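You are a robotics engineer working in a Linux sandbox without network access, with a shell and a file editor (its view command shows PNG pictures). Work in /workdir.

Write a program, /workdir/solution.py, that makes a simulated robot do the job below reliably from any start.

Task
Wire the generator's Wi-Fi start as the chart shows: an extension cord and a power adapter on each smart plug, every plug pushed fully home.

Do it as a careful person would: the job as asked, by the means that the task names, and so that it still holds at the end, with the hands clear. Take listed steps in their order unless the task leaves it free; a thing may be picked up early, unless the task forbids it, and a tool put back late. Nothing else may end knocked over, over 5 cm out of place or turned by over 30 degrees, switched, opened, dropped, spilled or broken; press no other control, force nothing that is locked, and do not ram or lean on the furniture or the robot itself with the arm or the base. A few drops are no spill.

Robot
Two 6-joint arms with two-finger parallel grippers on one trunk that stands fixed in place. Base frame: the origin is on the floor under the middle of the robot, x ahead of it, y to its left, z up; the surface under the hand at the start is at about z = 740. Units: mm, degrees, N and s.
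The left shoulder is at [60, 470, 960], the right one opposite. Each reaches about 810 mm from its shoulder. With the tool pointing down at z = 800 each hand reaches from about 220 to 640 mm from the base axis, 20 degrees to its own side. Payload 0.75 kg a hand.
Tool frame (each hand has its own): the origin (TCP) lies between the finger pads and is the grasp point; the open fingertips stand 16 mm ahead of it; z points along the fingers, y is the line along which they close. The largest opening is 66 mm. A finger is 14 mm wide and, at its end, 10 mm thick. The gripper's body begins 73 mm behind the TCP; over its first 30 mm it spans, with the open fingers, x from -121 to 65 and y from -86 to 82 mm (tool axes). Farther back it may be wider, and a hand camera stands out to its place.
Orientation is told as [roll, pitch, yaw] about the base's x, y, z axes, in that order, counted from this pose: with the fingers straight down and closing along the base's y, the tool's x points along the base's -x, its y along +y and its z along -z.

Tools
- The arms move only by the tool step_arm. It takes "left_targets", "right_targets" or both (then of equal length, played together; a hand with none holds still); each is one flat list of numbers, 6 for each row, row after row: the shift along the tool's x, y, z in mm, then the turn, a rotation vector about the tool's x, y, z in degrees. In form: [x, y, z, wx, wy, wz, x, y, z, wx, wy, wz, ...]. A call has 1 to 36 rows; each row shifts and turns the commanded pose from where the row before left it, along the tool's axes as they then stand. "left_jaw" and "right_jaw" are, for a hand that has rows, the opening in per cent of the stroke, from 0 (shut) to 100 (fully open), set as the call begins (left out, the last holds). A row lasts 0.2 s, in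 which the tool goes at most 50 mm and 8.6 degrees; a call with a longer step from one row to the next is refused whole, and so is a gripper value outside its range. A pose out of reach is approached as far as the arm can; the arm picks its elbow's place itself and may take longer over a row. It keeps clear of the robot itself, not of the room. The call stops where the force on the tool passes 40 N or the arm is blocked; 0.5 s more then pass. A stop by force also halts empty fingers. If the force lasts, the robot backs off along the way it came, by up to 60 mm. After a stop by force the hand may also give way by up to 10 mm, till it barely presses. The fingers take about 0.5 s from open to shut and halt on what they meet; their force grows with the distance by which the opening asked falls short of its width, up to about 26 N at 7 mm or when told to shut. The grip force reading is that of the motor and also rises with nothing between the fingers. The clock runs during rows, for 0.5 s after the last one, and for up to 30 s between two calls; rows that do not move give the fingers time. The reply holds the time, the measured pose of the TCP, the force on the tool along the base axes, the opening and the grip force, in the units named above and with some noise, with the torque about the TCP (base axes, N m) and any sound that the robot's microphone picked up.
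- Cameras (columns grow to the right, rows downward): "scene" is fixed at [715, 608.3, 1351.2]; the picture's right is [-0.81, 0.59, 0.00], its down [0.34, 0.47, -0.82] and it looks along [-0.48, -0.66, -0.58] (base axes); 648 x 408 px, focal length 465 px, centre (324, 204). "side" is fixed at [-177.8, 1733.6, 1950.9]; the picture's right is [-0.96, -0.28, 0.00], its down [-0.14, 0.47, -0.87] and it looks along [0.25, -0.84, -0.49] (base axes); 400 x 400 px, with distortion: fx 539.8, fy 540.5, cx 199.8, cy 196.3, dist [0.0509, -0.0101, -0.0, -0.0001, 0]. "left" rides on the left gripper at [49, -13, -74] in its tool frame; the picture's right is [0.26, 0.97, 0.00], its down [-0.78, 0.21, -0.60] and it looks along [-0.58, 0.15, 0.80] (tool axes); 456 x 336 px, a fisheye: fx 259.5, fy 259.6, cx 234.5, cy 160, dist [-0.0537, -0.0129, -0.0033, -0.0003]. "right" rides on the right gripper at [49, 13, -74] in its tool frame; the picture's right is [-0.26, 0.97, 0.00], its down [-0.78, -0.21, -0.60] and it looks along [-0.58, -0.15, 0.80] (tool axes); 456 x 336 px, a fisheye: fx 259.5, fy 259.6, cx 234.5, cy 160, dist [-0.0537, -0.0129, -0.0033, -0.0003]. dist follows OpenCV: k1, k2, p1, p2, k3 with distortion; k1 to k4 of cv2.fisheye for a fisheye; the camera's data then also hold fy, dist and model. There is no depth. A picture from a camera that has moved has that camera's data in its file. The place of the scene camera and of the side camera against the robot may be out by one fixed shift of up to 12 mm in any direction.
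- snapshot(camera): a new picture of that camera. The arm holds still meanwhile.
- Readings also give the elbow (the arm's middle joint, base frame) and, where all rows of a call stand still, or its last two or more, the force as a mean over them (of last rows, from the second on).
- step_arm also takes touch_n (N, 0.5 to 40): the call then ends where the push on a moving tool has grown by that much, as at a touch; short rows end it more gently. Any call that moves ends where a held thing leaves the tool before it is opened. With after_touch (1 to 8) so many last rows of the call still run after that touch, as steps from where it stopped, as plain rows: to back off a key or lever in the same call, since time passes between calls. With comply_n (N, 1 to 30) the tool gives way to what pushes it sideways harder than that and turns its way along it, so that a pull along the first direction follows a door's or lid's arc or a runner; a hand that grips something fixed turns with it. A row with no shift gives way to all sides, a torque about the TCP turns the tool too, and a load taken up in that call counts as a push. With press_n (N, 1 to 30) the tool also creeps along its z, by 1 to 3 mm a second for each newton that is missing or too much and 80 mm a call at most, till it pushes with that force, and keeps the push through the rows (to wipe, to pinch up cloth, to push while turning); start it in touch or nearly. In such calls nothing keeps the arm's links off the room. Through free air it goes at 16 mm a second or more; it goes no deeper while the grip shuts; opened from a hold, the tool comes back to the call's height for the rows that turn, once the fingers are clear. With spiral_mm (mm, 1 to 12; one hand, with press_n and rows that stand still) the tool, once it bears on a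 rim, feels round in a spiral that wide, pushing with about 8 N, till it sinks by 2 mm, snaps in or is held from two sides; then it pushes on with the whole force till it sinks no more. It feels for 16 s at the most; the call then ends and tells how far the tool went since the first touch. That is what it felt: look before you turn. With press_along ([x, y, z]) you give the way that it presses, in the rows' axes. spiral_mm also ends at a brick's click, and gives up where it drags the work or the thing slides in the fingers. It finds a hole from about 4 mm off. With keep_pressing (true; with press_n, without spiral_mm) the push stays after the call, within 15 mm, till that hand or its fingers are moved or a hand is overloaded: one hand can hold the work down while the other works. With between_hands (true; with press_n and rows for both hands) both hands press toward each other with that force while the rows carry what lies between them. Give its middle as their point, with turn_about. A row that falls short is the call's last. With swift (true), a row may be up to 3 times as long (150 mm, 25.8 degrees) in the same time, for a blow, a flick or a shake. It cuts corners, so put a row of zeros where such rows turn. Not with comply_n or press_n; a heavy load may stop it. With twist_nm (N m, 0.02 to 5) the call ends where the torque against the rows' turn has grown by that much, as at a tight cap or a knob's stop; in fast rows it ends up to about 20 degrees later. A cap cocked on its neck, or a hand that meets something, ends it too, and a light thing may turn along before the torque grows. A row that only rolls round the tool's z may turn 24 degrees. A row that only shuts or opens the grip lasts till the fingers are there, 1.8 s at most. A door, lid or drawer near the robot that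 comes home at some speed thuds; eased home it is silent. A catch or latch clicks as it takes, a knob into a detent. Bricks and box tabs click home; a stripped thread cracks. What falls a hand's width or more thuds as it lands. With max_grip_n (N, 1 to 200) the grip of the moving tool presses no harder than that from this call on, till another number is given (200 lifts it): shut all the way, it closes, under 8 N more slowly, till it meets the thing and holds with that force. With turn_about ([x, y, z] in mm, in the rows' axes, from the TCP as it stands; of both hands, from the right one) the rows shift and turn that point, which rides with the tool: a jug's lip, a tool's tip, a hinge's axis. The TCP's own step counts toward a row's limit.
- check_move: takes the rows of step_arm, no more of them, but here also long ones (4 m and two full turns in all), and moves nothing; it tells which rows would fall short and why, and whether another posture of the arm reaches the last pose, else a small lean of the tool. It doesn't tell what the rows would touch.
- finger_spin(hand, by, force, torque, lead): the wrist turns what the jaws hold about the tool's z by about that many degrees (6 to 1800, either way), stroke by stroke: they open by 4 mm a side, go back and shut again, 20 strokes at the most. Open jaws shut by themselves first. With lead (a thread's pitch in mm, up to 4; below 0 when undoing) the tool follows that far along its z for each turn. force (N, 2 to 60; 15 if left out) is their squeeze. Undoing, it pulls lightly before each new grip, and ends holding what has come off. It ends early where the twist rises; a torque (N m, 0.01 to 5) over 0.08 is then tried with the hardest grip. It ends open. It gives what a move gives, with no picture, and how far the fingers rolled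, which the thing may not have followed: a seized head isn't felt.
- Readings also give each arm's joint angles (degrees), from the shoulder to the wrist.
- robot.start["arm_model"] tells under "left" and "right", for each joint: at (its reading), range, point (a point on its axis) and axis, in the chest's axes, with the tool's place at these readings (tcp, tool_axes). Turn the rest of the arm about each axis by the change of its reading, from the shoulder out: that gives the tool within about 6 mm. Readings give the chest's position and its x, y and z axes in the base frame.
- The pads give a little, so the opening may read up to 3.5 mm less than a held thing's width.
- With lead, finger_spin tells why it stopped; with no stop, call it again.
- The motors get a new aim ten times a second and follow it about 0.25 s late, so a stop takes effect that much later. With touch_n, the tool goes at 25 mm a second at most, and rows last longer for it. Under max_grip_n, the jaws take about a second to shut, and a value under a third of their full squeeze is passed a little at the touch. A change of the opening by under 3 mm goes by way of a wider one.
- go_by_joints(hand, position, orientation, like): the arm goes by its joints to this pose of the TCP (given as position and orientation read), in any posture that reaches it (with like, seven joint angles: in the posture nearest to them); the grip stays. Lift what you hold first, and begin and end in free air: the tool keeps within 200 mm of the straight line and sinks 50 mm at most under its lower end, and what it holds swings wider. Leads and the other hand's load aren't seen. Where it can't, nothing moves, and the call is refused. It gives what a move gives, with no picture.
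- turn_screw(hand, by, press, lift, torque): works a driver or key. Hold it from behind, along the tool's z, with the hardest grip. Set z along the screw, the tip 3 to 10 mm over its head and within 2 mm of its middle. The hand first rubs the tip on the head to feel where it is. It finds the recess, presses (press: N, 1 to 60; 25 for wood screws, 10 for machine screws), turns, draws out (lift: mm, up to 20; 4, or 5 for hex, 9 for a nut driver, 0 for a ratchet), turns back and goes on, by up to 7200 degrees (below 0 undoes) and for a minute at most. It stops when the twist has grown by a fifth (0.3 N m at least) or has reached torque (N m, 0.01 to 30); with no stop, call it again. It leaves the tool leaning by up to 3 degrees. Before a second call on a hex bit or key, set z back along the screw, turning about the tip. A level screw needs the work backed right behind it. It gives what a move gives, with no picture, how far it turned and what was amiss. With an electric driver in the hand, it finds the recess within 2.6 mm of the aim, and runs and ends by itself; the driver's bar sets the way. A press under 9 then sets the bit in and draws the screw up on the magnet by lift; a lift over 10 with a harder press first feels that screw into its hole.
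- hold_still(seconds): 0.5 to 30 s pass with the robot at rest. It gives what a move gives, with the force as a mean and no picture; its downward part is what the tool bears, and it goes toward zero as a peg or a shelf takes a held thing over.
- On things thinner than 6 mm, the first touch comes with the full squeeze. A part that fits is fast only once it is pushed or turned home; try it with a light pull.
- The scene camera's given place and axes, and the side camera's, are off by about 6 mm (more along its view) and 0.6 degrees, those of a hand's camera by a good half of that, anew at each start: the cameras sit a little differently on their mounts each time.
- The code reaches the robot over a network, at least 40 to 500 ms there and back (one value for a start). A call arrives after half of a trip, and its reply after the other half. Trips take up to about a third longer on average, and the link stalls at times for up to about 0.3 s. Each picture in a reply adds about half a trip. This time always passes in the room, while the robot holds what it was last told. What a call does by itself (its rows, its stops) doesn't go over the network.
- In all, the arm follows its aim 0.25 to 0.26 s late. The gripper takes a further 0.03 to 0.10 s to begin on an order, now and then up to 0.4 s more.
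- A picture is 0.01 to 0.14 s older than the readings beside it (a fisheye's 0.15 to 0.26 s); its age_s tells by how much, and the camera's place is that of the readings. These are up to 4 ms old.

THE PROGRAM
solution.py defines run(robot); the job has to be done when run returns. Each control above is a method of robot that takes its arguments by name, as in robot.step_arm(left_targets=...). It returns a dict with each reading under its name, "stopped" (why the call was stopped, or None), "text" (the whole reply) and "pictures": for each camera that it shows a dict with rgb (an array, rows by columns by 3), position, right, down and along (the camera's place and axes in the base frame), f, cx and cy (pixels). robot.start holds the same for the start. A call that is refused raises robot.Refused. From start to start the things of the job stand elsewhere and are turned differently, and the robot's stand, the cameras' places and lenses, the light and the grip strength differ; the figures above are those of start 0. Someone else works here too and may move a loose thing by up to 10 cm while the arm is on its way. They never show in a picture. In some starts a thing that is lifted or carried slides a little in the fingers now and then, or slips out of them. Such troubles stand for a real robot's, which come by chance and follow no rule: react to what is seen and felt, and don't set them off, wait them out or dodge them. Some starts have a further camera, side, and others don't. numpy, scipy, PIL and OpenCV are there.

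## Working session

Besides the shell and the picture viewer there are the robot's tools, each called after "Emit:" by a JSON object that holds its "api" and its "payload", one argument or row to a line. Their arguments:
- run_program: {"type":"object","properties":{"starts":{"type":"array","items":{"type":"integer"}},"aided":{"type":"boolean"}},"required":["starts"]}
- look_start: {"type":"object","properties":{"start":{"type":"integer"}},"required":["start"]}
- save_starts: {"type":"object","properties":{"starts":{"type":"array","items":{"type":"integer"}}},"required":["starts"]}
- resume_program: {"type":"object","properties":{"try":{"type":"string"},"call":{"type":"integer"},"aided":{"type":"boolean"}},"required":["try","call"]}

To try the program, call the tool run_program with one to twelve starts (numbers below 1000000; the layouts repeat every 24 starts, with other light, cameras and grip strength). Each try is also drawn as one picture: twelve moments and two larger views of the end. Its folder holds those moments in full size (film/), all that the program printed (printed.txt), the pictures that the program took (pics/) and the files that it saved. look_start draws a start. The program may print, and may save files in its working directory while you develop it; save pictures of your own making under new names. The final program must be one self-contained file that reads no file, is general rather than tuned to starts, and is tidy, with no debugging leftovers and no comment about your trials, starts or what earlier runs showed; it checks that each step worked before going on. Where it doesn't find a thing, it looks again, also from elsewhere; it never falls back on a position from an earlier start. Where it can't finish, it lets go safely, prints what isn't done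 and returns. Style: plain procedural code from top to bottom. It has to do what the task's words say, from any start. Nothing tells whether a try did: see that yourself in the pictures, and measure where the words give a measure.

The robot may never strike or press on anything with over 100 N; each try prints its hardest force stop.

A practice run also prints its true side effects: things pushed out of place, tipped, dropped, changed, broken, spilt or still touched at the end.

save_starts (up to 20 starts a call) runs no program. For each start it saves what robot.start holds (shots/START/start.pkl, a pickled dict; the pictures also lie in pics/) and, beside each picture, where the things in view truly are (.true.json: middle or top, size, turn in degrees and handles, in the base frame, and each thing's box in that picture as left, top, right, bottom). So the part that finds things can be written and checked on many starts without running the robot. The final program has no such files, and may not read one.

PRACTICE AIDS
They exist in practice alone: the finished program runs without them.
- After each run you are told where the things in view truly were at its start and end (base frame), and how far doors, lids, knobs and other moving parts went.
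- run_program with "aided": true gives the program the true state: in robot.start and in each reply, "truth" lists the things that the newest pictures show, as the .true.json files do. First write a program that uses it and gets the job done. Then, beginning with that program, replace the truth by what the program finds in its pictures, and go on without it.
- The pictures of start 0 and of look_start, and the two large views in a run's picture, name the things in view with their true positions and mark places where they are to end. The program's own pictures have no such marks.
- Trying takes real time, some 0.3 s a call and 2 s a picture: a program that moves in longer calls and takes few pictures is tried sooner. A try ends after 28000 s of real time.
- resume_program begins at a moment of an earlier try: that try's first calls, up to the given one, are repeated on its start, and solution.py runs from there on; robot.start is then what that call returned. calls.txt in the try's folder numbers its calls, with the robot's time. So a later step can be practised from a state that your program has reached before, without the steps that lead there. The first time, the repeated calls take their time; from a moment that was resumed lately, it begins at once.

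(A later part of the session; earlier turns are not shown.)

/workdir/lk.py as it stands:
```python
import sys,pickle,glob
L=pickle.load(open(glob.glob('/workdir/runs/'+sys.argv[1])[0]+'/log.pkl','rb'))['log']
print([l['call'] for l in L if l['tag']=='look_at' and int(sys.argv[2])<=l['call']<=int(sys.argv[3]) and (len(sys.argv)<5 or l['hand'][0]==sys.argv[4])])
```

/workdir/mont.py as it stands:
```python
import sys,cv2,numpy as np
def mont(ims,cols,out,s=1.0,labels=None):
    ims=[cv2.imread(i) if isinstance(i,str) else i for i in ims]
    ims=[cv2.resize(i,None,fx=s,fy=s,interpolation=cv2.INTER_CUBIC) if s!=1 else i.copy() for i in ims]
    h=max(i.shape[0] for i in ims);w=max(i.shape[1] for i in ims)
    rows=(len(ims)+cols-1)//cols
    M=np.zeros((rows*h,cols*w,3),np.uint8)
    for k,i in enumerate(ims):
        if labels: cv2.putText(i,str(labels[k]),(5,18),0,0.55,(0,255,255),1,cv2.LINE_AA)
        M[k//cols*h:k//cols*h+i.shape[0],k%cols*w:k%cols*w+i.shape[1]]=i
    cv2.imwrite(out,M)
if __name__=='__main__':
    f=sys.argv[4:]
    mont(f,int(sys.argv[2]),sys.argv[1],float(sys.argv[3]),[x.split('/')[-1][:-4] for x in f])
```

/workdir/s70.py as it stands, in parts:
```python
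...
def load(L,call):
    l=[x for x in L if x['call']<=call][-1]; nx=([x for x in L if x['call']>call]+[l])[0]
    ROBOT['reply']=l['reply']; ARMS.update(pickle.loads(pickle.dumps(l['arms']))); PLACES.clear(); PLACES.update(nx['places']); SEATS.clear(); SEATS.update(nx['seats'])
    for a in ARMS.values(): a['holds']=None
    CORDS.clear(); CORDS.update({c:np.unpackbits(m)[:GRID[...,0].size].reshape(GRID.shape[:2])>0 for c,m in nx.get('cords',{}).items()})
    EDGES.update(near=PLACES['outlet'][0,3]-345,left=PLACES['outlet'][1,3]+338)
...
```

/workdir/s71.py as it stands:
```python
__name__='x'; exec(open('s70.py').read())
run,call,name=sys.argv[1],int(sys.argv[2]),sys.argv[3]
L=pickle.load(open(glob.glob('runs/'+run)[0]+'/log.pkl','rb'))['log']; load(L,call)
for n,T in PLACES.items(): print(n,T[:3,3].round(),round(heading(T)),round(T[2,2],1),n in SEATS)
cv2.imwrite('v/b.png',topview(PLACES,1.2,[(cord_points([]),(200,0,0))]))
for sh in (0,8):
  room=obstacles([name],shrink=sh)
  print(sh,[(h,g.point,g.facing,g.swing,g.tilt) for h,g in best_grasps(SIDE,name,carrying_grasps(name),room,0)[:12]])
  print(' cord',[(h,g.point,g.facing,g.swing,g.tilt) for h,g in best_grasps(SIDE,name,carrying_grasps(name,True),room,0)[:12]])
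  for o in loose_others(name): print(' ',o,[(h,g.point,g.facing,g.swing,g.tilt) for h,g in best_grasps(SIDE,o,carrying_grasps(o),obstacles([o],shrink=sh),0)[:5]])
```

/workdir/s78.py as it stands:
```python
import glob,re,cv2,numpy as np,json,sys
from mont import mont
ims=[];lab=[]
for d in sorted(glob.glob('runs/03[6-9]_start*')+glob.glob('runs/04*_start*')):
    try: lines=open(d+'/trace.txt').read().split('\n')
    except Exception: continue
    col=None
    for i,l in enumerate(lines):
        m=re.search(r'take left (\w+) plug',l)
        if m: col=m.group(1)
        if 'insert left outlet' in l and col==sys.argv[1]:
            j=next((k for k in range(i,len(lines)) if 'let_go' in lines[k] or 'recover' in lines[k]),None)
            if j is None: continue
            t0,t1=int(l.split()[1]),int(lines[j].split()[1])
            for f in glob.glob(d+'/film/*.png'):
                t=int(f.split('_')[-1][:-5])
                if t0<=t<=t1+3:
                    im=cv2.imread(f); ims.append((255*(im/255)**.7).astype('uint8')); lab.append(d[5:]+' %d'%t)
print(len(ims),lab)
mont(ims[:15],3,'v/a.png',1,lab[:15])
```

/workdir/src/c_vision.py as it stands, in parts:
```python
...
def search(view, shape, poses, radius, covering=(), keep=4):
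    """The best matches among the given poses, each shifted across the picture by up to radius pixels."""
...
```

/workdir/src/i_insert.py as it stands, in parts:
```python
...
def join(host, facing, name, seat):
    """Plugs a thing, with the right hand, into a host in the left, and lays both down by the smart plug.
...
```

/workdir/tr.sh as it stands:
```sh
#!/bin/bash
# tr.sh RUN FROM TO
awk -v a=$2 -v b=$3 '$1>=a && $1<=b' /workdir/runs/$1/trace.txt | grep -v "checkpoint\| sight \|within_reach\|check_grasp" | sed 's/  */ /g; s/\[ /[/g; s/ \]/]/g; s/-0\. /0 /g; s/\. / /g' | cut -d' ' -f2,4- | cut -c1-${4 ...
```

Emit:
{"api": "resume_program", "payload": {
  "try": "044_start237",
  "call": 367
}}

```text
start 237: the program ran to its end; ended at 751 s after 5 calls; force stops 0; side effects: rig orange cord plug is still touched; rig orange cord is still touched; rig orange cord plug does not stay where it was left; picture: runs/045_start237/film.png
truly, at the start (base frame, mm): short orange extension cord middle [601.0, 199.0, 793.0]; short orange cord socket middle [507.0, 100.0, 750.0], turned 149.0 degrees; short orange cord plug middle [553.0, 59.0, 750.0], turned 144.0 degrees; short green extension cord middle [343.0, 278.0, 745.0]; short green cord socket middle [322.0, 127.0, 750.0], turned -177.0 degrees; short green cord plug middle [382.0, 122.0, 750.0], turned -177.0 degrees; adapter lead middle [417.0, -308.0, 743.0]; power adapter middle [461.0, -138.0, 755.0], turned -26.0 degrees; barrel plug middle [520.0, -164.0, 746.0], turned -26.0 degrees; adapter lead middle [373.0, -441.0, 743.0]; power adapter middle [320.0, -274.0, 755.0], turned 5.0 degrees; barrel plug middle [382.0, -268.0, 746.0], turned -6.0 degrees; green taped smart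 plug middle [454.0, 3.0, 755.0], turned -168.0 degrees; red taped smart plug middle [576.0, -36.0, 755.0], turned 156.0 degrees
truly, at the end (base frame, mm): short orange extension cord middle [634.0, 387.0, 954.0]; short orange cord socket middle [666.0, 343.0, 768.0], turned 54.0 degrees; short orange cord plug middle [732.0, 389.0, 1067.0], turned 98.0 degrees; short green extension cord middle [335.0, 244.0, 745.0]; short green cord socket middle [322.0, 88.0, 755.0], turned -179.0 degrees; short green cord plug middle [390.0, 95.0, 750.0], turned -172.0 degrees; adapter lead middle [495.0, -331.0, 764.0]; power adapter middle [448.0, -109.0, 755.0], turned -2.0 degrees; barrel plug middle [600.0, -289.0, 791.0], turned 74.0 degrees; adapter lead middle [436.0, -261.0, 756.0]; power adapter middle [324.0, 9.0, 755.0], turned 1.0 degrees; barrel plug middle [600.0, -351.0, 793.0], turned 61.0 degrees; red taped smart plug middle [444.0, -66.0, 756.0], turned 178.0 degrees; green taped smart plug middle [318.0, 51.0, 755.0], turned -179.0 degrees
Traceback (most recent call last):
  File "solution.py", line 2208, in g
    try: f(Spy(robot))
         ~^^^^^^^^^^^^
  File "solution.py", line 2229, in run
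    insert(hand, box, seat)
    ~~~~~~^^^^^^^^^^^^^^^^^
  File "solution.py", line 2137, in g
    r = f(*a, **k)
  File "solution.py", line 2182, in insert
    DEV['seat'] = seat; return _insert(hand, host, seat)
                               ~~~~~~~^^^^^^^^^^^^^^^^^^
  File "solution.py", line 1903, in insert
    raise Trouble(f'something is in the way at the {host}')
<run_path>.Trouble: something is in the way at the outlet
```

```bash
cd /workdir && sed -i 's/ims\[:15\]/ims[15:27]/; s/lab\[:15\]/lab[15:27]/' s78.py && python3 s78.py orange >/dev/null; grep -n "orange plug\|TEXT\|TROUBLE" runs/038_start117/trace.txt | tail -25 | cut -c1-160
```

```text
1369:1052  2079         sight left orange plug 6 0.4
1372:1054  2083         sight left orange plug 6 0.4
1378:1063  2104     find left orange plug
1379:1063  2104      glance left orange plug [342.4 207.  773.1] 0 200
1380:1065  2108     rearrange left orange plug 0
1381:1065  2108      make_way  orange plug  0
1382:1065  2108      fetch  orange plug . 8 left
1383:1065  2108      make_way  orange plug  8
1384:1065  2108      fetch  orange plug . 0 left
1385:1065  2108      hand_over left orange plug
1386:1065  2108      fetch  orange plug . 0 left True
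1387:1065  2108      make_room orange plug
1406:1081  2160     find left orange plug
1407:1081  2160      glance left orange plug [329.1 195.6 755.9] 0 200
1408:1083  2162    take left orange plug G((-14, 0) f0 s0 t35) True
1409:1084  2166     sight left orange plug 30 0.55
1412:1086  2169     sight left orange plug 6 0.55
1415:1088  2173     sight left orange plug 6 0.55
1418:1090  2176     sight left orange plug 6 0.55
1421:1092  2179     sight left orange plug 6 0.55
1449:1099  2192     TROUBLE the orange plug is not seen in the fingers
1453:1101  2197    TROUBLE there is no room for the orange plug
1489:1127  2259        TEXT ['heard: pop']
1553:1165  2336     TEXT ['heard: snap']
1608:1212  2425   TROUBLE the STOP barrel has come out of the relay
```

View /workdir/v/a.png

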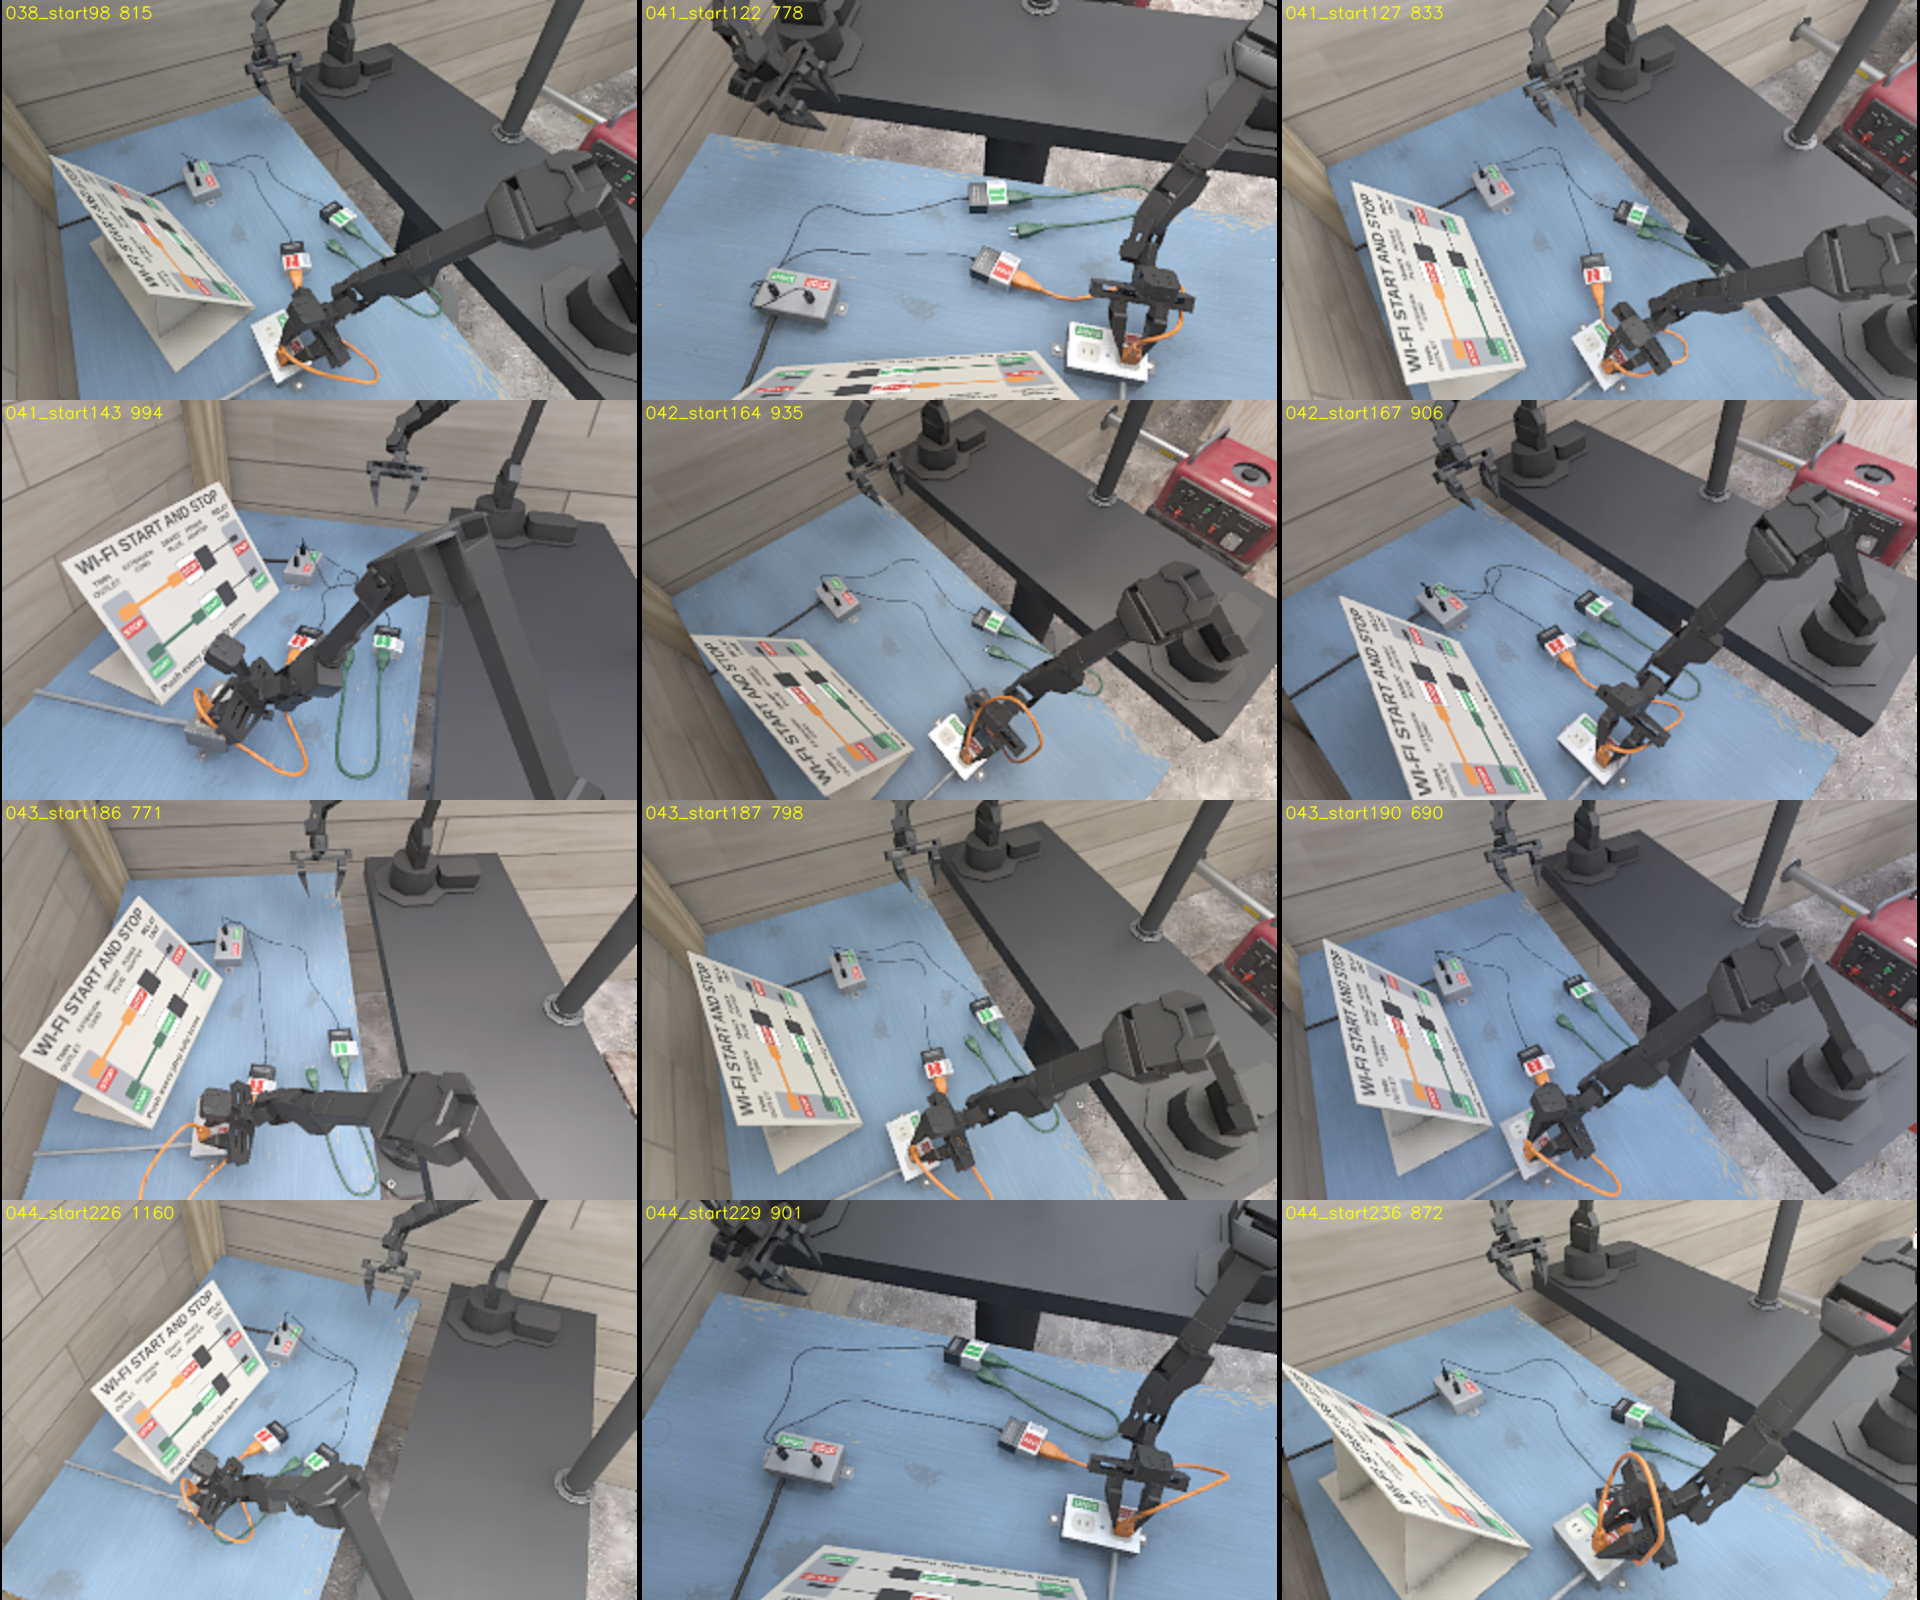

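```bash
cd /workdir && python3 show.py 044_start227 '[420,422,424,437,439,442,458,461,473,484,487,495]' 1 '(0,0,456,336)' x; python3 s71.py 044_start227 424 'green plug' | tail -20; ls runs/044_start227/film
```

```text
green smart plug [311.  27. 755.] 73 1.0 False
red smart plug [483.  95. 756.] 82 1.0 False
green socket [311.  27. 755.] -107 1.0 True
green plug [352. -10. 751.] -115 1.0 False
orange socket [483.  95. 756.] -98 1.0 True
orange plug [601. 234. 778.] -179 0.0 True
START adapter [300.  -8. 756.] 73 1.0 True
STOP adapter [479.  58. 755.] 82 1.0 True
START barrel [ 606. -350.  777.] -135 0.0 True
STOP barrel [ 606. -288.  777.] 165 0.0 True
outlet [601. 203. 778.] 1 1.0 False
relay [ 606. -319.  777.] 0 1.0 False
0 [('left', (-40, 0), 180, 0, -43), ('left', (-40, 0), 0, 0, 35), ('left', (-40, 0), 180, 0, -35), ('left', (-40, 0), 0, 0, 24), ('left', (-40, 0), 180, 0, -24), ('left', (-40, 0), 180, -12, -24), ('left', (-40, 0), 0, -12, 24), ('left', (-40, 0), 180, 12, -43), ('left', (-40, 0), 0, 12, 35), ('left', (-40, 0), 180, 12, -35), ('left', (-40, 0), 180, 12, -50)]
 cord [('left', (-70, 0), 180, 0, 0), ('left', (-70, 0), 180, 0, -12), ('left', (-95, 0), 180, 0, 0), ('left', (-95, 0), 180, 0, 12), ('left', (-95, 0), 180, 0, -12), ('left', (-70, 0), 180, 0, -24), ('left', (-70, 0), 180, -12, -12), ('left', (-95, 0), 180, 12, 0), ('left', (-70, 0), 180, -12, 0), ('left', (-95, 0), 180, 0, 24), ('left', (-70, 0), 180, 12, -12), ('left', (-70, 0), 180, 12, 0)]
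  green smart plug [('left', (17, 0), 0, 0, -24), ('left', (17, 0), 180, 0, 24), ('left', (17, 0), 0, 0, -43), ('left', (17, 0), 0, 0, -35), ('left', (17, 0), 180, 0, 35)]
  red smart plug [('left', (-18.5, 5.1), 0, 0, -12), ('left', (-18.5, 5.1), 180, 0, 12), ('left', (-18.5, 5.1), 0, 0, -24), ('left', (-18.5, 5.1), 180, 0, 24), ('left', (-18.5, 5.1), 0, 0, -35)]
8 [('left', (-40, 0), 0, 0, 0), ('left', (-40, 0), 180, 0, 0), ('left', (-40, 0), 0, 0, 12), ('left', (-40, 0), 180, 0, -12), ('left', (-40, 0), 0, 0, 24), ('left', (-40, 0), 180, 0, -24), ('left', (-40, 0), 0, 0, 35), ('left', (-40, 0), 180, 0, -35), ('left', (-40, 0), 180, 0, -43), ('left', (-40, 0), 180, 0, -50), ('left', (-40, 0), 180, -12, -24), ('left', (-40, 0), 0, 12, 0)]
 cord [('left', (-70, 0), 180, 0, 0), ('left', (-70, 0), 180, 0, -12), ('left', (-70, 0), 180, 0, -24), ('left', (-95, 0), 180, 0, 0), ('left', (-70, 0), 180, 0, 12), ('left', (-95, 0), 180, 0, -12), ('left', (-95, 0), 180, 0, 12), ('left', (-95, 0), 180, 0, -24), ('left', (-120, 0), 180, 0, 0), ('left', (-70, 0), 180, 12, 0), ('left', (-70, 0), 0, 0, 35), ('left', (-70, 0), 180, 0, -35)]
  green smart plug [('left', (-18.5, 5.1), 0, 0, 0), ('left', (-18.5, 5.1), 180, 0, 0), ('right', (-18.5, 5.1), 180, 0, 0), ('left', (-18.5, 5.1), 0, 0, -12), ('left', (-18.5, 5.1), 180, 0, 12)]
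  red smart plug [('left', (-18.5, 5.1), 0, 0, -12), ('left', (-18.5, 5.1), 180, 0, 12), ('left', (-18.5, 5.1), 0, 0, -24), ('left', (-18.5, 5.1), 180, 0, 24), ('left', (-18.5, 5.1), 0, 0, -35)]
00_0s.png
01_62s.png
02_103s.png
03_170s.png
04_279s.png
05_439s.png
06_611s.png
07_844s.png
08_1046s.png
09_1288s.png
10_1505s.png
11_1845s.png
```

View /workdir/v/a.png

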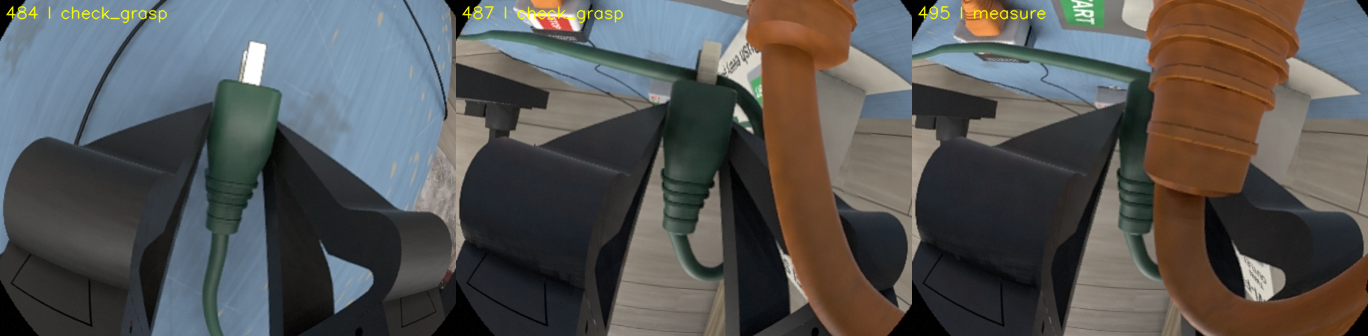

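```bash
cd /workdir && cat > s79.py <<'E'
import glob,re
for d in sorted(glob.glob('runs/03[6-9]_start*')+glob.glob('runs/04[0-4]_start*')):
    try: lines=open(d+'/trace.txt').read().split('\n')
    except Exception: continue
    out=[]
    for i,l in enumerate(lines):
        m=re.search(r'take (\w+) (green|orange) plug (G.*) (True|False)',l)
        if m:
            o=next((x.split()[-1] for x in lines[i+1:i+40] if ' opening ' in x or 'TROUBLE' in x),'?')
            try: o='%.0f'%float(o)
            except: o='X'
            out.append(m.group(2)[0]+('W' if m.group(4)=='True' else 'c')+o)
        if 'insert left outlet' in l: out.append('I')
        if re.search(r'take \w+ (green|red) smart plug .* False',l) and any('plug outlet' in x for x in lines[:i]): out.append('s')
    print(d[5:],'L%d'%(int(d.split('start')[1])%24),' '.join(out[:22]))
E
python3 s79.py
```

```text
036_start48 L0 s oW26 I s gc19 gc19 gW26 I
036_start49 L1 oW26 I s gW26 I
036_start50 L2 oc26 oW26 I oW26 I gW26 I
036_start51 L3 oW26 I s gW25 I gW26 I
036_start52 L4 oW26 I gc26 gW26 I
036_start53 L5 oW26 I gW25 I
036_start54 L6 oW26 I gW25 I
036_start56 L8 oW25 I s gW26 I
036_start57 L9 oW26 I gW25 I
037_start58 L10 oc6 oc20 oW26 I s gcX gc6 gWX gc23 gWX gWX gc5 gWX gc23 gW26 I
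037_start60 L12 oW26 I gW26 I
037_start61 L13 oc26 oW26 I gc20 gW25 I
037_start62 L14 oW26 I s gW26 I
037_start63 L15 oc8 oc28 gc26 oc25 oc26 oc26
037_start64 L16 oW26 I s gc20 gc6 gc13 gW25 I
037_start79 L7 oc25 oc6 oc19 oc19 oc19 oc26 oc25 oW26 I gc19 gc18 gc18 gc25 gc26 gc25 s gcX s gcX gc25 gW26 I
037_start81 L9 oW26 I gcX gcX gcX gcX gcX gc20 gW25 I
037_start83 L11 oc6 oc19 oW26 I gc6 gW25 I
038_start103 L7 oW25 I gc25 gW25 I
038_start105 L9 oW26 I gW26 I
038_start106 L10 oc25 oW26 I gW26 gW26 I
038_start111 L15 oc20 oc26 oW26 I gW26 I
038_start112 L16 ocX s oc26 oW26 I gc13 gW26 I
038_start116 L20 oc26 oWX oWX oWX oWX oWX oWX ocX s oWX oW26 I gW26 I s gcX s s s gc28 gc22 gW26
038_start117 L21 s oc26 oW26 I ocX gc19 gW25 I gWX gWX ocX oc19 ocX gc25 oc20 s oW26 I gc21 gW26 I
038_start119 L23 gc26 oc26 oW26 I s gc13 s gW25 I
038_start98 L2 oc19 oW26 I gW26 I
039_start116 L20 gW26
039_start117 L21 gW25
039_start119 L23 gW26
039_start98 L2 gW25
040_start116 L20 gW26
040_start117 L21 gW26
040_start119 L23 gW26
040_start98 L2 gW26
041_start122 L2 oc19 oW26 I gW26 I
041_start127 L7 oW26 I s s gc26 gW26 I
041_start130 L10 oc26 oW26 I s s gWX gWX gWX gWX gWX gWX gWX gWX gWX gWX gc23 gWX gWX
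041_start131 L11 oc26 s s s s s s s
041_start134 L14 oW25 I s gW25 I
041_start137 L17 oW25 I gW26 I
041_start140 L20 s oc25 oW26 I gW25 I
041_start141 L21 oWX oW29 I s oc26 oWX oc19 oWX s oWX oW27 I gc19 gW26 I
041_start143 L23 oc26 oW26 I gW26 I
042_start144 L0 
042_start146 L2 gc26 oW26 I s gW25 I
042_start151 L7 oW26 I s gW26 I
042_start154 L10 oW26 I
042_start155 L11 oc26 oW26 I gc19 gW26 I
042_start160 L16 oc25 oc26 s oc27 s oc26 gc26 oc25 s oc26 gc26 gW26 I s s
042_start164 L20 oW32 oW30 oW30 I gW26 I
042_start165 L21 oW26 I gW26 I
042_start167 L23 oW25 I s gW26 I
043_start168 L0 ocX oW26 I s s s s gWX gWX gcX gWX gWX
043_start178 L10 oc26 s oc26
043_start184 L16 s oc17 oW26 I s s gc21 gW26 I
043_start186 L18 oW26 I gW25 I
043_start187 L19 oW25 I gW26 I
043_start190 L22 oW25 I gW25 I
043_start192 L0 gc26 gc26 s s oc18 oW25 I s
043_start202 L10 oc18 s oc26 oc25 oc26 oc26 oW26 I s gc13 gW31 I
043_start208 L16 oc19 oW26 I
044_start216 L0 oW26 I s s s gc20 gW25 I
044_start223 L7 oW26 I gc26 gc19 gW26 I
044_start226 L10 oc25 oc25 s s oc26 oc25 oc20 oW26 I gc16 gW32 I
044_start227 L11 oc25 oW25 I gc17 gc20 gW20 I s
044_start229 L13 oW25 I gc5 gW29 I
044_start232 L16 oW26 I s gW26 I
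044_start236 L20 oW32 I s gW25 I s oW26 I
044_start237 L21 oc26 oW29 I gW26 I
```

```bash
cd /workdir && ./tr.sh 044_start237 429 540 130 | grep -v "fit m\|^[0-9]* *l p\|run_up\|slide\|pair\|tips\|TROUBLE stopped" | head -90; python3 lk.py 044_start237 425 470 l
```

```text
429 TEXT ['stopped in row 4 (left hand): the force on the tool passed its limit at 46 N (the readings are from after the stop); th
429 park left
430 TEXT ['stopped in row 4 (left hand): the force on the tool passed its limit at 47 N (the readings are from after the stop); th
430 let_go left
432 TEXT ['stopped in row 7 (left hand): the force on the tool passed its limit at 42 N (the readings are from after the stop); th
432 pick left green plug
432 seek left green plug
432 find left green plug
432 glance left green plug [388.9 89.9 750.5] 0 200
433 TEXT ['stopped in row 8 (left hand): the force on the tool passed its limit at 46 N (the readings are from after the stop); th
433 unbury green plug
433 fetch green smart plug  8
433 fetch green smart plug  8
433 park right
433 seek left green smart plug
433 find left green smart plug
433 glance left green smart plug [318 43.2 755.5] 0 200
434 TEXT ['stopped in row 5 (left hand): the force on the tool passed its limit at 45 N (the readings are from after the stop); th
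434 TROUBLE the green smart plug is lost
434 recover
435 park right
435 park left
436 TEXT ['stopped in row 3 (left hand): the force on the tool passed its limit at 62 N (the readings are from after the stop); th
436 park left
437 TEXT ['stopped in row 3 (left hand): the force on the tool passed its limit at 58 N (the readings are from after the stop); th
437 park left
438 TEXT ['stopped in row 3 (left hand): the force on the tool passed its limit at 49 N (the readings are from after the stop); th
438 let_go left
440 TEXT ['stopped in row 6 (left hand): the force on the tool passed its limit at 42 N (the readings are from after the stop); th
440 plug_into_box green plug outlet START
440 park right
440 uncover left green plug
440 find left red smart plug
440 glance left red smart plug [443.7 -75 755.5] 0 200
441 TEXT ['the left wrist leant on something, up to 5 N', 'stopped in row 24 (left hand): the arm was blocked; the commanded pose 
441 recover
442 park right
442 park left
443 TEXT ['stopped in row 17 (left hand): the force on the tool passed its limit at 51 N (the readings are from after the stop); t
443 park left
444 TEXT ['stopped in row 4 (left hand): the force on the tool passed its limit at 52 N (the readings are from after the stop); th
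444 park left
445 TEXT ['heard: pop']
445 pick left green plug
445 seek left green plug
445 find left green plug
445 glance left green plug [388.9 89.9 750.5] 0 200
447 take left green plug G((-14, 0) f0 s0 t35) True
458 before shutting: miss (base) [-0.3 -1.6 1.7] F [-1.9 1.3 3.1]
460 opening 25.6
461 pads [-12.9 0 2.8] lean 35
462 insert left outlet [0 -31 0.]/180
463 pads [-12.8 0 2.9] lean 35
465 enter left outlet [0 -31 0.]/180 [598 200 780.]/0
485 push left outlet [0 -31 0.]/180 [597 200 780.]/0 30
495 push left outlet [0 -31 0.]/180 [598 199 780.]/-1 42
499 TEXT ['heard: snap']
500 let_go left
502 check_plug START barrel
502 park left
505 before shutting: miss (base) [-2.7 -513.8 -15.] F [-4.1 -1.6 1.6]
507 pads [-10.6 -0.3 9.8] lean 39
508 let_go right
510 check_plug STOP barrel
510 park left
512 before shutting: miss (base) [-0.4 -455.8 -15.7] F [-5.4 -1.7 3.6]
514 pads [-10 0.1 5.4] lean 35
515 let_go right
517 check_plug orange plug
517 park right
520 TEXT ['stopped in row 8 (left hand): the force on the tool passed its limit at 46 N (the readings are from after the stop); th
520 recover
521 park right
521 let_go left
523 park left
524 check_plug green plug
524 park right
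526 TEXT ['stopped in row 10 (left hand): the force on the tool passed its limit at 43 N (the readings are from after the stop); t
526 recover
527 park right
527 let_go left
529 park left
530 recover
531 park right
531 park left
531 end: real 2021 s, cpu 100 s, mem 252
[447]
```

```bash
cd /workdir && python3 - <<'E'
import pickle
L=pickle.load(open('runs/044_start227/log.pkl','rb'))['log']
print([(l['call'],l['hand'][0],l['tag']) for l in L if 405<=l['call']<=486])
E
python3 show.py 044_start227 '[421,423,425,427,429,438,440,443,445,459,462,474]' 1 '(0,0,456,336)' x
```

```text
[(413, 'l', 'measure'), (421, 'l', 'look_at'), (423, 'l', 'look_at'), (425, 'l', 'look_at'), (427, 'l', 'sight'), (429, 'l', 'sight'), (438, 'l', 'look_at'), (440, 'l', 'look_at'), (443, 'r', 'look_at'), (445, 'r', 'sight'), (447, 'r', 'sight'), (449, 'r', 'sight'), (460, 'l', 'look_at'), (462, 'l', 'look_at'), (464, 'l', 'look_at'), (466, 'l', 'look_at'), (468, 'l', 'look_at'), (470, 'l', 'look_at'), (472, 'l', 'look_at'), (474, 'l', 'look_at'), (476, 'l', 'sight'), (478, 'l', 'sight'), (480, 'l', 'sight'), (484, 'l', 'check_grasp')]
```

View /workdir/v/a.png

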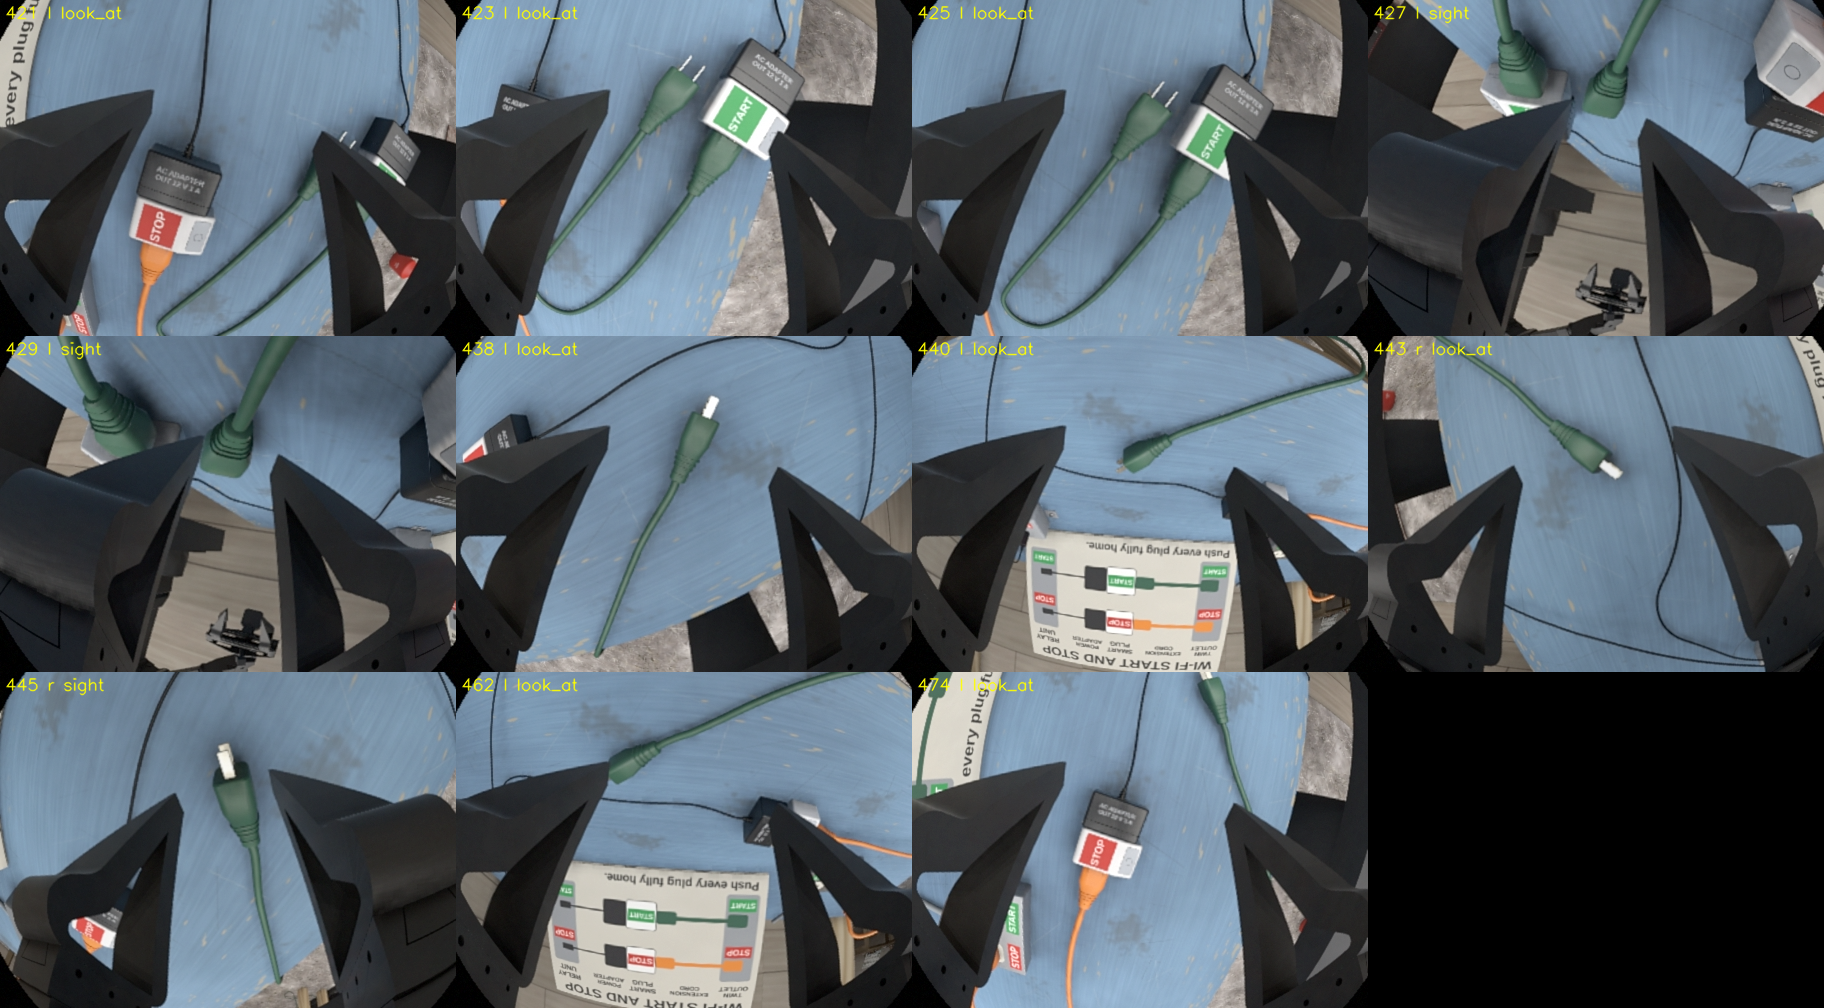

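```bash
cd /workdir && cat s76.py; cat s71.py | head -30; cat vp.sh; cat s16.py
```

```text
__name__='x'; exec(open('s70.py').read())
B=lambda T:'%d,%d/%d'%(*T[:2,3],heading(T))
PARK={h:leaning((330, 330 * SIDE[h], 930), -90 * SIDE[h], 35) for h in SIDE}
def tool_now(h): return PARK[h]
def opening_now(h): return 66
def park(h): pass
def find(*a): pass
def take(h,n,g,w): ARMS[h].update(hold=g); print('   take',h,n,g.point,g.facing,g.swing,g.tilt,w,TRIED[-1:] ); G['n']=n; [CORDS.pop(e.split()[0],None) for e,_ in cord_ends(n)]
def check_grasp(*a): pass
G={}
def put_down(h,T):
    n=G['n']; print('   ',B(PLACES[n]),'->',B(T)); PLACES.update({e:towed(e,n,T) for e in loose_twins(n)}); note_place(n,T)
for run,call,name in eval(sys.argv[1]):
    L=pickle.load(open(glob.glob('runs/'+run)[0]+'/log.pkl','rb'))['log']; load(L,call); print(run,call,name,B(PLACES[name])); TRIED.clear(); LAID.clear(); t=time.time()
    if name in CORD_PLUGS: uncover('left',name)
    attempt_to(pick,'left',name); print('   %.0f s'%(time.time()-t))
__name__='x'; exec(open('s70.py').read())
run,call,name=sys.argv[1],int(sys.argv[2]),sys.argv[3]
L=pickle.load(open(glob.glob('runs/'+run)[0]+'/log.pkl','rb'))['log']; load(L,call)
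for n,T in PLACES.items(): print(n,T[:3,3].round(),round(heading(T)),round(T[2,2],1),n in SEATS)
cv2.imwrite('v/b.png',topview(PLACES,1.2,[(cord_points([]),(200,0,0))]))
for sh in (0,8):
  room=obstacles([name],shrink=sh)
  print(sh,[(h,g.point,g.facing,g.swing,g.tilt) for h,g in best_grasps(SIDE,name,carrying_grasps(name),room,0)[:12]])
  print(' cord',[(h,g.point,g.facing,g.swing,g.tilt) for h,g in best_grasps(SIDE,name,carrying_grasps(name,True),room,0)[:12]])
  for o in loose_others(name): print(' ',o,[(h,g.point,g.facing,g.swing,g.tilt) for h,g in best_grasps(SIDE,o,carrying_grasps(o),obstacles([o],shrink=sh),0)[:5]])
#!/bin/bash
cd /workdir; (python3 s16.py 'range(0,24,2)' 0 > /tmp/o0 2>&1 &  python3 s16.py 'range(1,24,2)' 1 > /tmp/o1 2>&1; wait); sort -n /tmp/o0 /tmp/o1 | sed 's/fetch /f/g; s/ by / /g'; echo fetches $(cat /tmp/o0 /tmp/o1 | grep -o fetch | wc -l) old $(cat /tmp/p0 /tmp/p1 | grep -o fetch | wc -l)
exec(open('off.py').read())
L=layouts(); fake(0)
TOOL={}; row=[]
PARK={h:leaning((330, 330 * SIDE[h], 930), -90 * SIDE[h], 35) for h in SIDE}
def tool_now(h): return TOOL[h]
def opening_now(h): return ARMS[h]['hold'].width if ARMS[h]['holds'] else 66
def travel(h,T,*a,**k): TOOL[h]=T
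def find(*a):
    for c in ('green','orange'):
        M=np.zeros(GRID.shape[:2],np.uint8); P=[]
        if any(c in e for a in ARMS.values() if a['holds'] for e,_ in cord_ends(a['holds'])): continue
        for e,w in ((c+' plug',1),(c+' socket',-1)):
            if PLACES[e][2,3]<770: P+=list(carry(PLACES[e],[(-62,0,0),(-170,0,0),(-250,0,0)][::w]))
        cv2.polylines(M,[np.int32((np.array(P)[:,1::-1]-GRID[0,0,::-1])/3*16)],False,1,2,8,4); CORDS[c]=M>0
RNG=np.random.default_rng(0); NOISE=float(__import__('os').environ.get('NOISE',0))
def glance(h,n,*a,**k):
    if __import__('os').environ.get('G'): PLACES[n]=towed(n,ARMS['right']['holds'],held_pose('right')); return True
def relax(*a): pass
def check_grasp(*a): pass
def insert(hand,host,seat): TOOL[hand]=backed_off(hand,anchor(host)@next((ARMS[h]['grasp'] for h in holders(host)),PLACES[host])@seat,0)
def take(h,n,g,working):
    TOOL[h]=grasp_pose(n,PLACES[n],g); ARMS[h].update(holds=n,grasp=inverse(grasp_pose(n,PLACES[n],g._replace(swing=0)))@PLACES[n],hold=g._replace(swing=0))
    for e,_ in cord_ends(n): CORDS.pop(e.split()[0],None)
    if not working: row.append('fetch %s %s %s#%s'%(h[0],n,'' if g.point[0] in (-14,-12,-18,-18.5) else g.point[0],TRIED[-1][1] if TRIED else ''))
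    elif grasp_ease(h,n,PLACES[n],g,obstacles([n]))<=0: row.append('nudge '+n)
def put_down(h,T):
    n=ARMS[h]['holds']; d=length(T[:2,3]-PLACES[n][:2,3]); B=lambda T:'%d,%d/%d'%(*T[:2,3],heading(T))
    if __import__('os').environ.get('V') and family(n)!='cord' and loose_twins(n): e=loose_twins(n)[0]; row.append('\n   {%s held %s ref %s -> %s; plug %s -> %s}'%(n,B(held_pose(h)),B(PLACES[n]),B(T),B(PLACES[e]),B(towed(e,n,T))))
    if d>50 or family(n)=='cord': row.append('(%s by %d)'%(n,d) if family(n)!='cord' else '(%s/%d>%s/%d)'%(PLACES[n][:2,3].round().astype(int),heading(PLACES[n]),T[:2,3].round().astype(int),heading(settled(n,T,ARMS[h]['hold']))))
    if family(n)=='cord': T=settled(n,T,ARMS[h]['hold'])@pose((-40,0,0),(0,0,RNG.normal(0,NOISE)))@pose((40,0,0))
    PLACES.update({e:towed(e,n,T)@pose((RNG.normal(0,NOISE),RNG.normal(0,NOISE),0),(0,0,RNG.normal(0,NOISE/2))) for e in loose_twins(n)})
    note_place(n,T); ARMS[h]['holds']=None
def let_go(h): ARMS[h]['holds']=None
_m=meeting
def meeting(host,seat):
    r=_m(host,seat); T=r[1]@ARMS['left']['grasp']; d=T[:3,3]-PLACES[host][:3,3]
    if 'socket' in host and (length(d[:2])>70 or d[2]>65): row.append('meet %s %s'%(host,d.round()))
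    return r
ims=[]; SHOTS=[]
_re=rearrange
def rearrange(h,n,f):
    if n in CORD_PLUGS: SHOTS.append((s,n,topview(PLACES,.42,[(cord_points([]),(200,0,0))])))
    return _re(h,n,f)
for s in eval(sys.argv[1]):
    t0=time.time()
    PLACES.clear(); SEATS.clear(); PLACES.update(L[s][0]); PLACES.setdefault('outlet',pose((0,522,.7))@PLACES['relay']); row.clear(); TOOL.update(PARK)
    for a in ARMS.values(): a['holds']=None
    a=topview(PLACES,.3); EDGES.update(near=PLACES['outlet'][0,3]-345,left=PLACES['outlet'][1,3]+338); find()
    jobs = {f'{label} barrel': (plug_into_box, f'{label} barrel', 'relay', label) for label in ('START', 'STOP')}
    chains = [('START', 'green', 'green smart plug'), ('STOP', 'orange', 'red smart plug')]
    for label, colour, smart in chains:
        jobs[f'{label} adapter'] = (join, smart, 180, f'{label} adapter', pose((-37.1, 0, 0)))
        jobs[f'{colour} socket'] = (join, f'{colour} socket', 0, smart, pose(rotation=(0, 0, 180)))
    for label, colour, _ in chains[::-1]:
        jobs[f'{colour} plug'] = (plug_into_box, f'{colour} plug', 'outlet', label)
    for n,(j,*r) in jobs.items():
        LAID.clear(); TRIED.clear()
        try: j(*r)
        except Trouble as t:
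            row.append('**%s**'%t)
            for x in ARMS.values(): x['holds']=None
        TOOL.update(PARK)
    print(s,'%.0fs'%(time.time()-t0),'; '.join(row).replace(' smart plug','S').replace('orange','or'),flush=True)
    ims.append(np.vstack([a,topview(PLACES,.3)]))
if SHOTS: mont([x[2] for x in SHOTS],4,'/workdir/v/b%s.png'%sys.argv[2],1,['%d %s'%x[:2] for x in SHOTS])
pickle.dump(ims,open('/tmp/ims%s.pkl'%sys.argv[2],'wb'))
```

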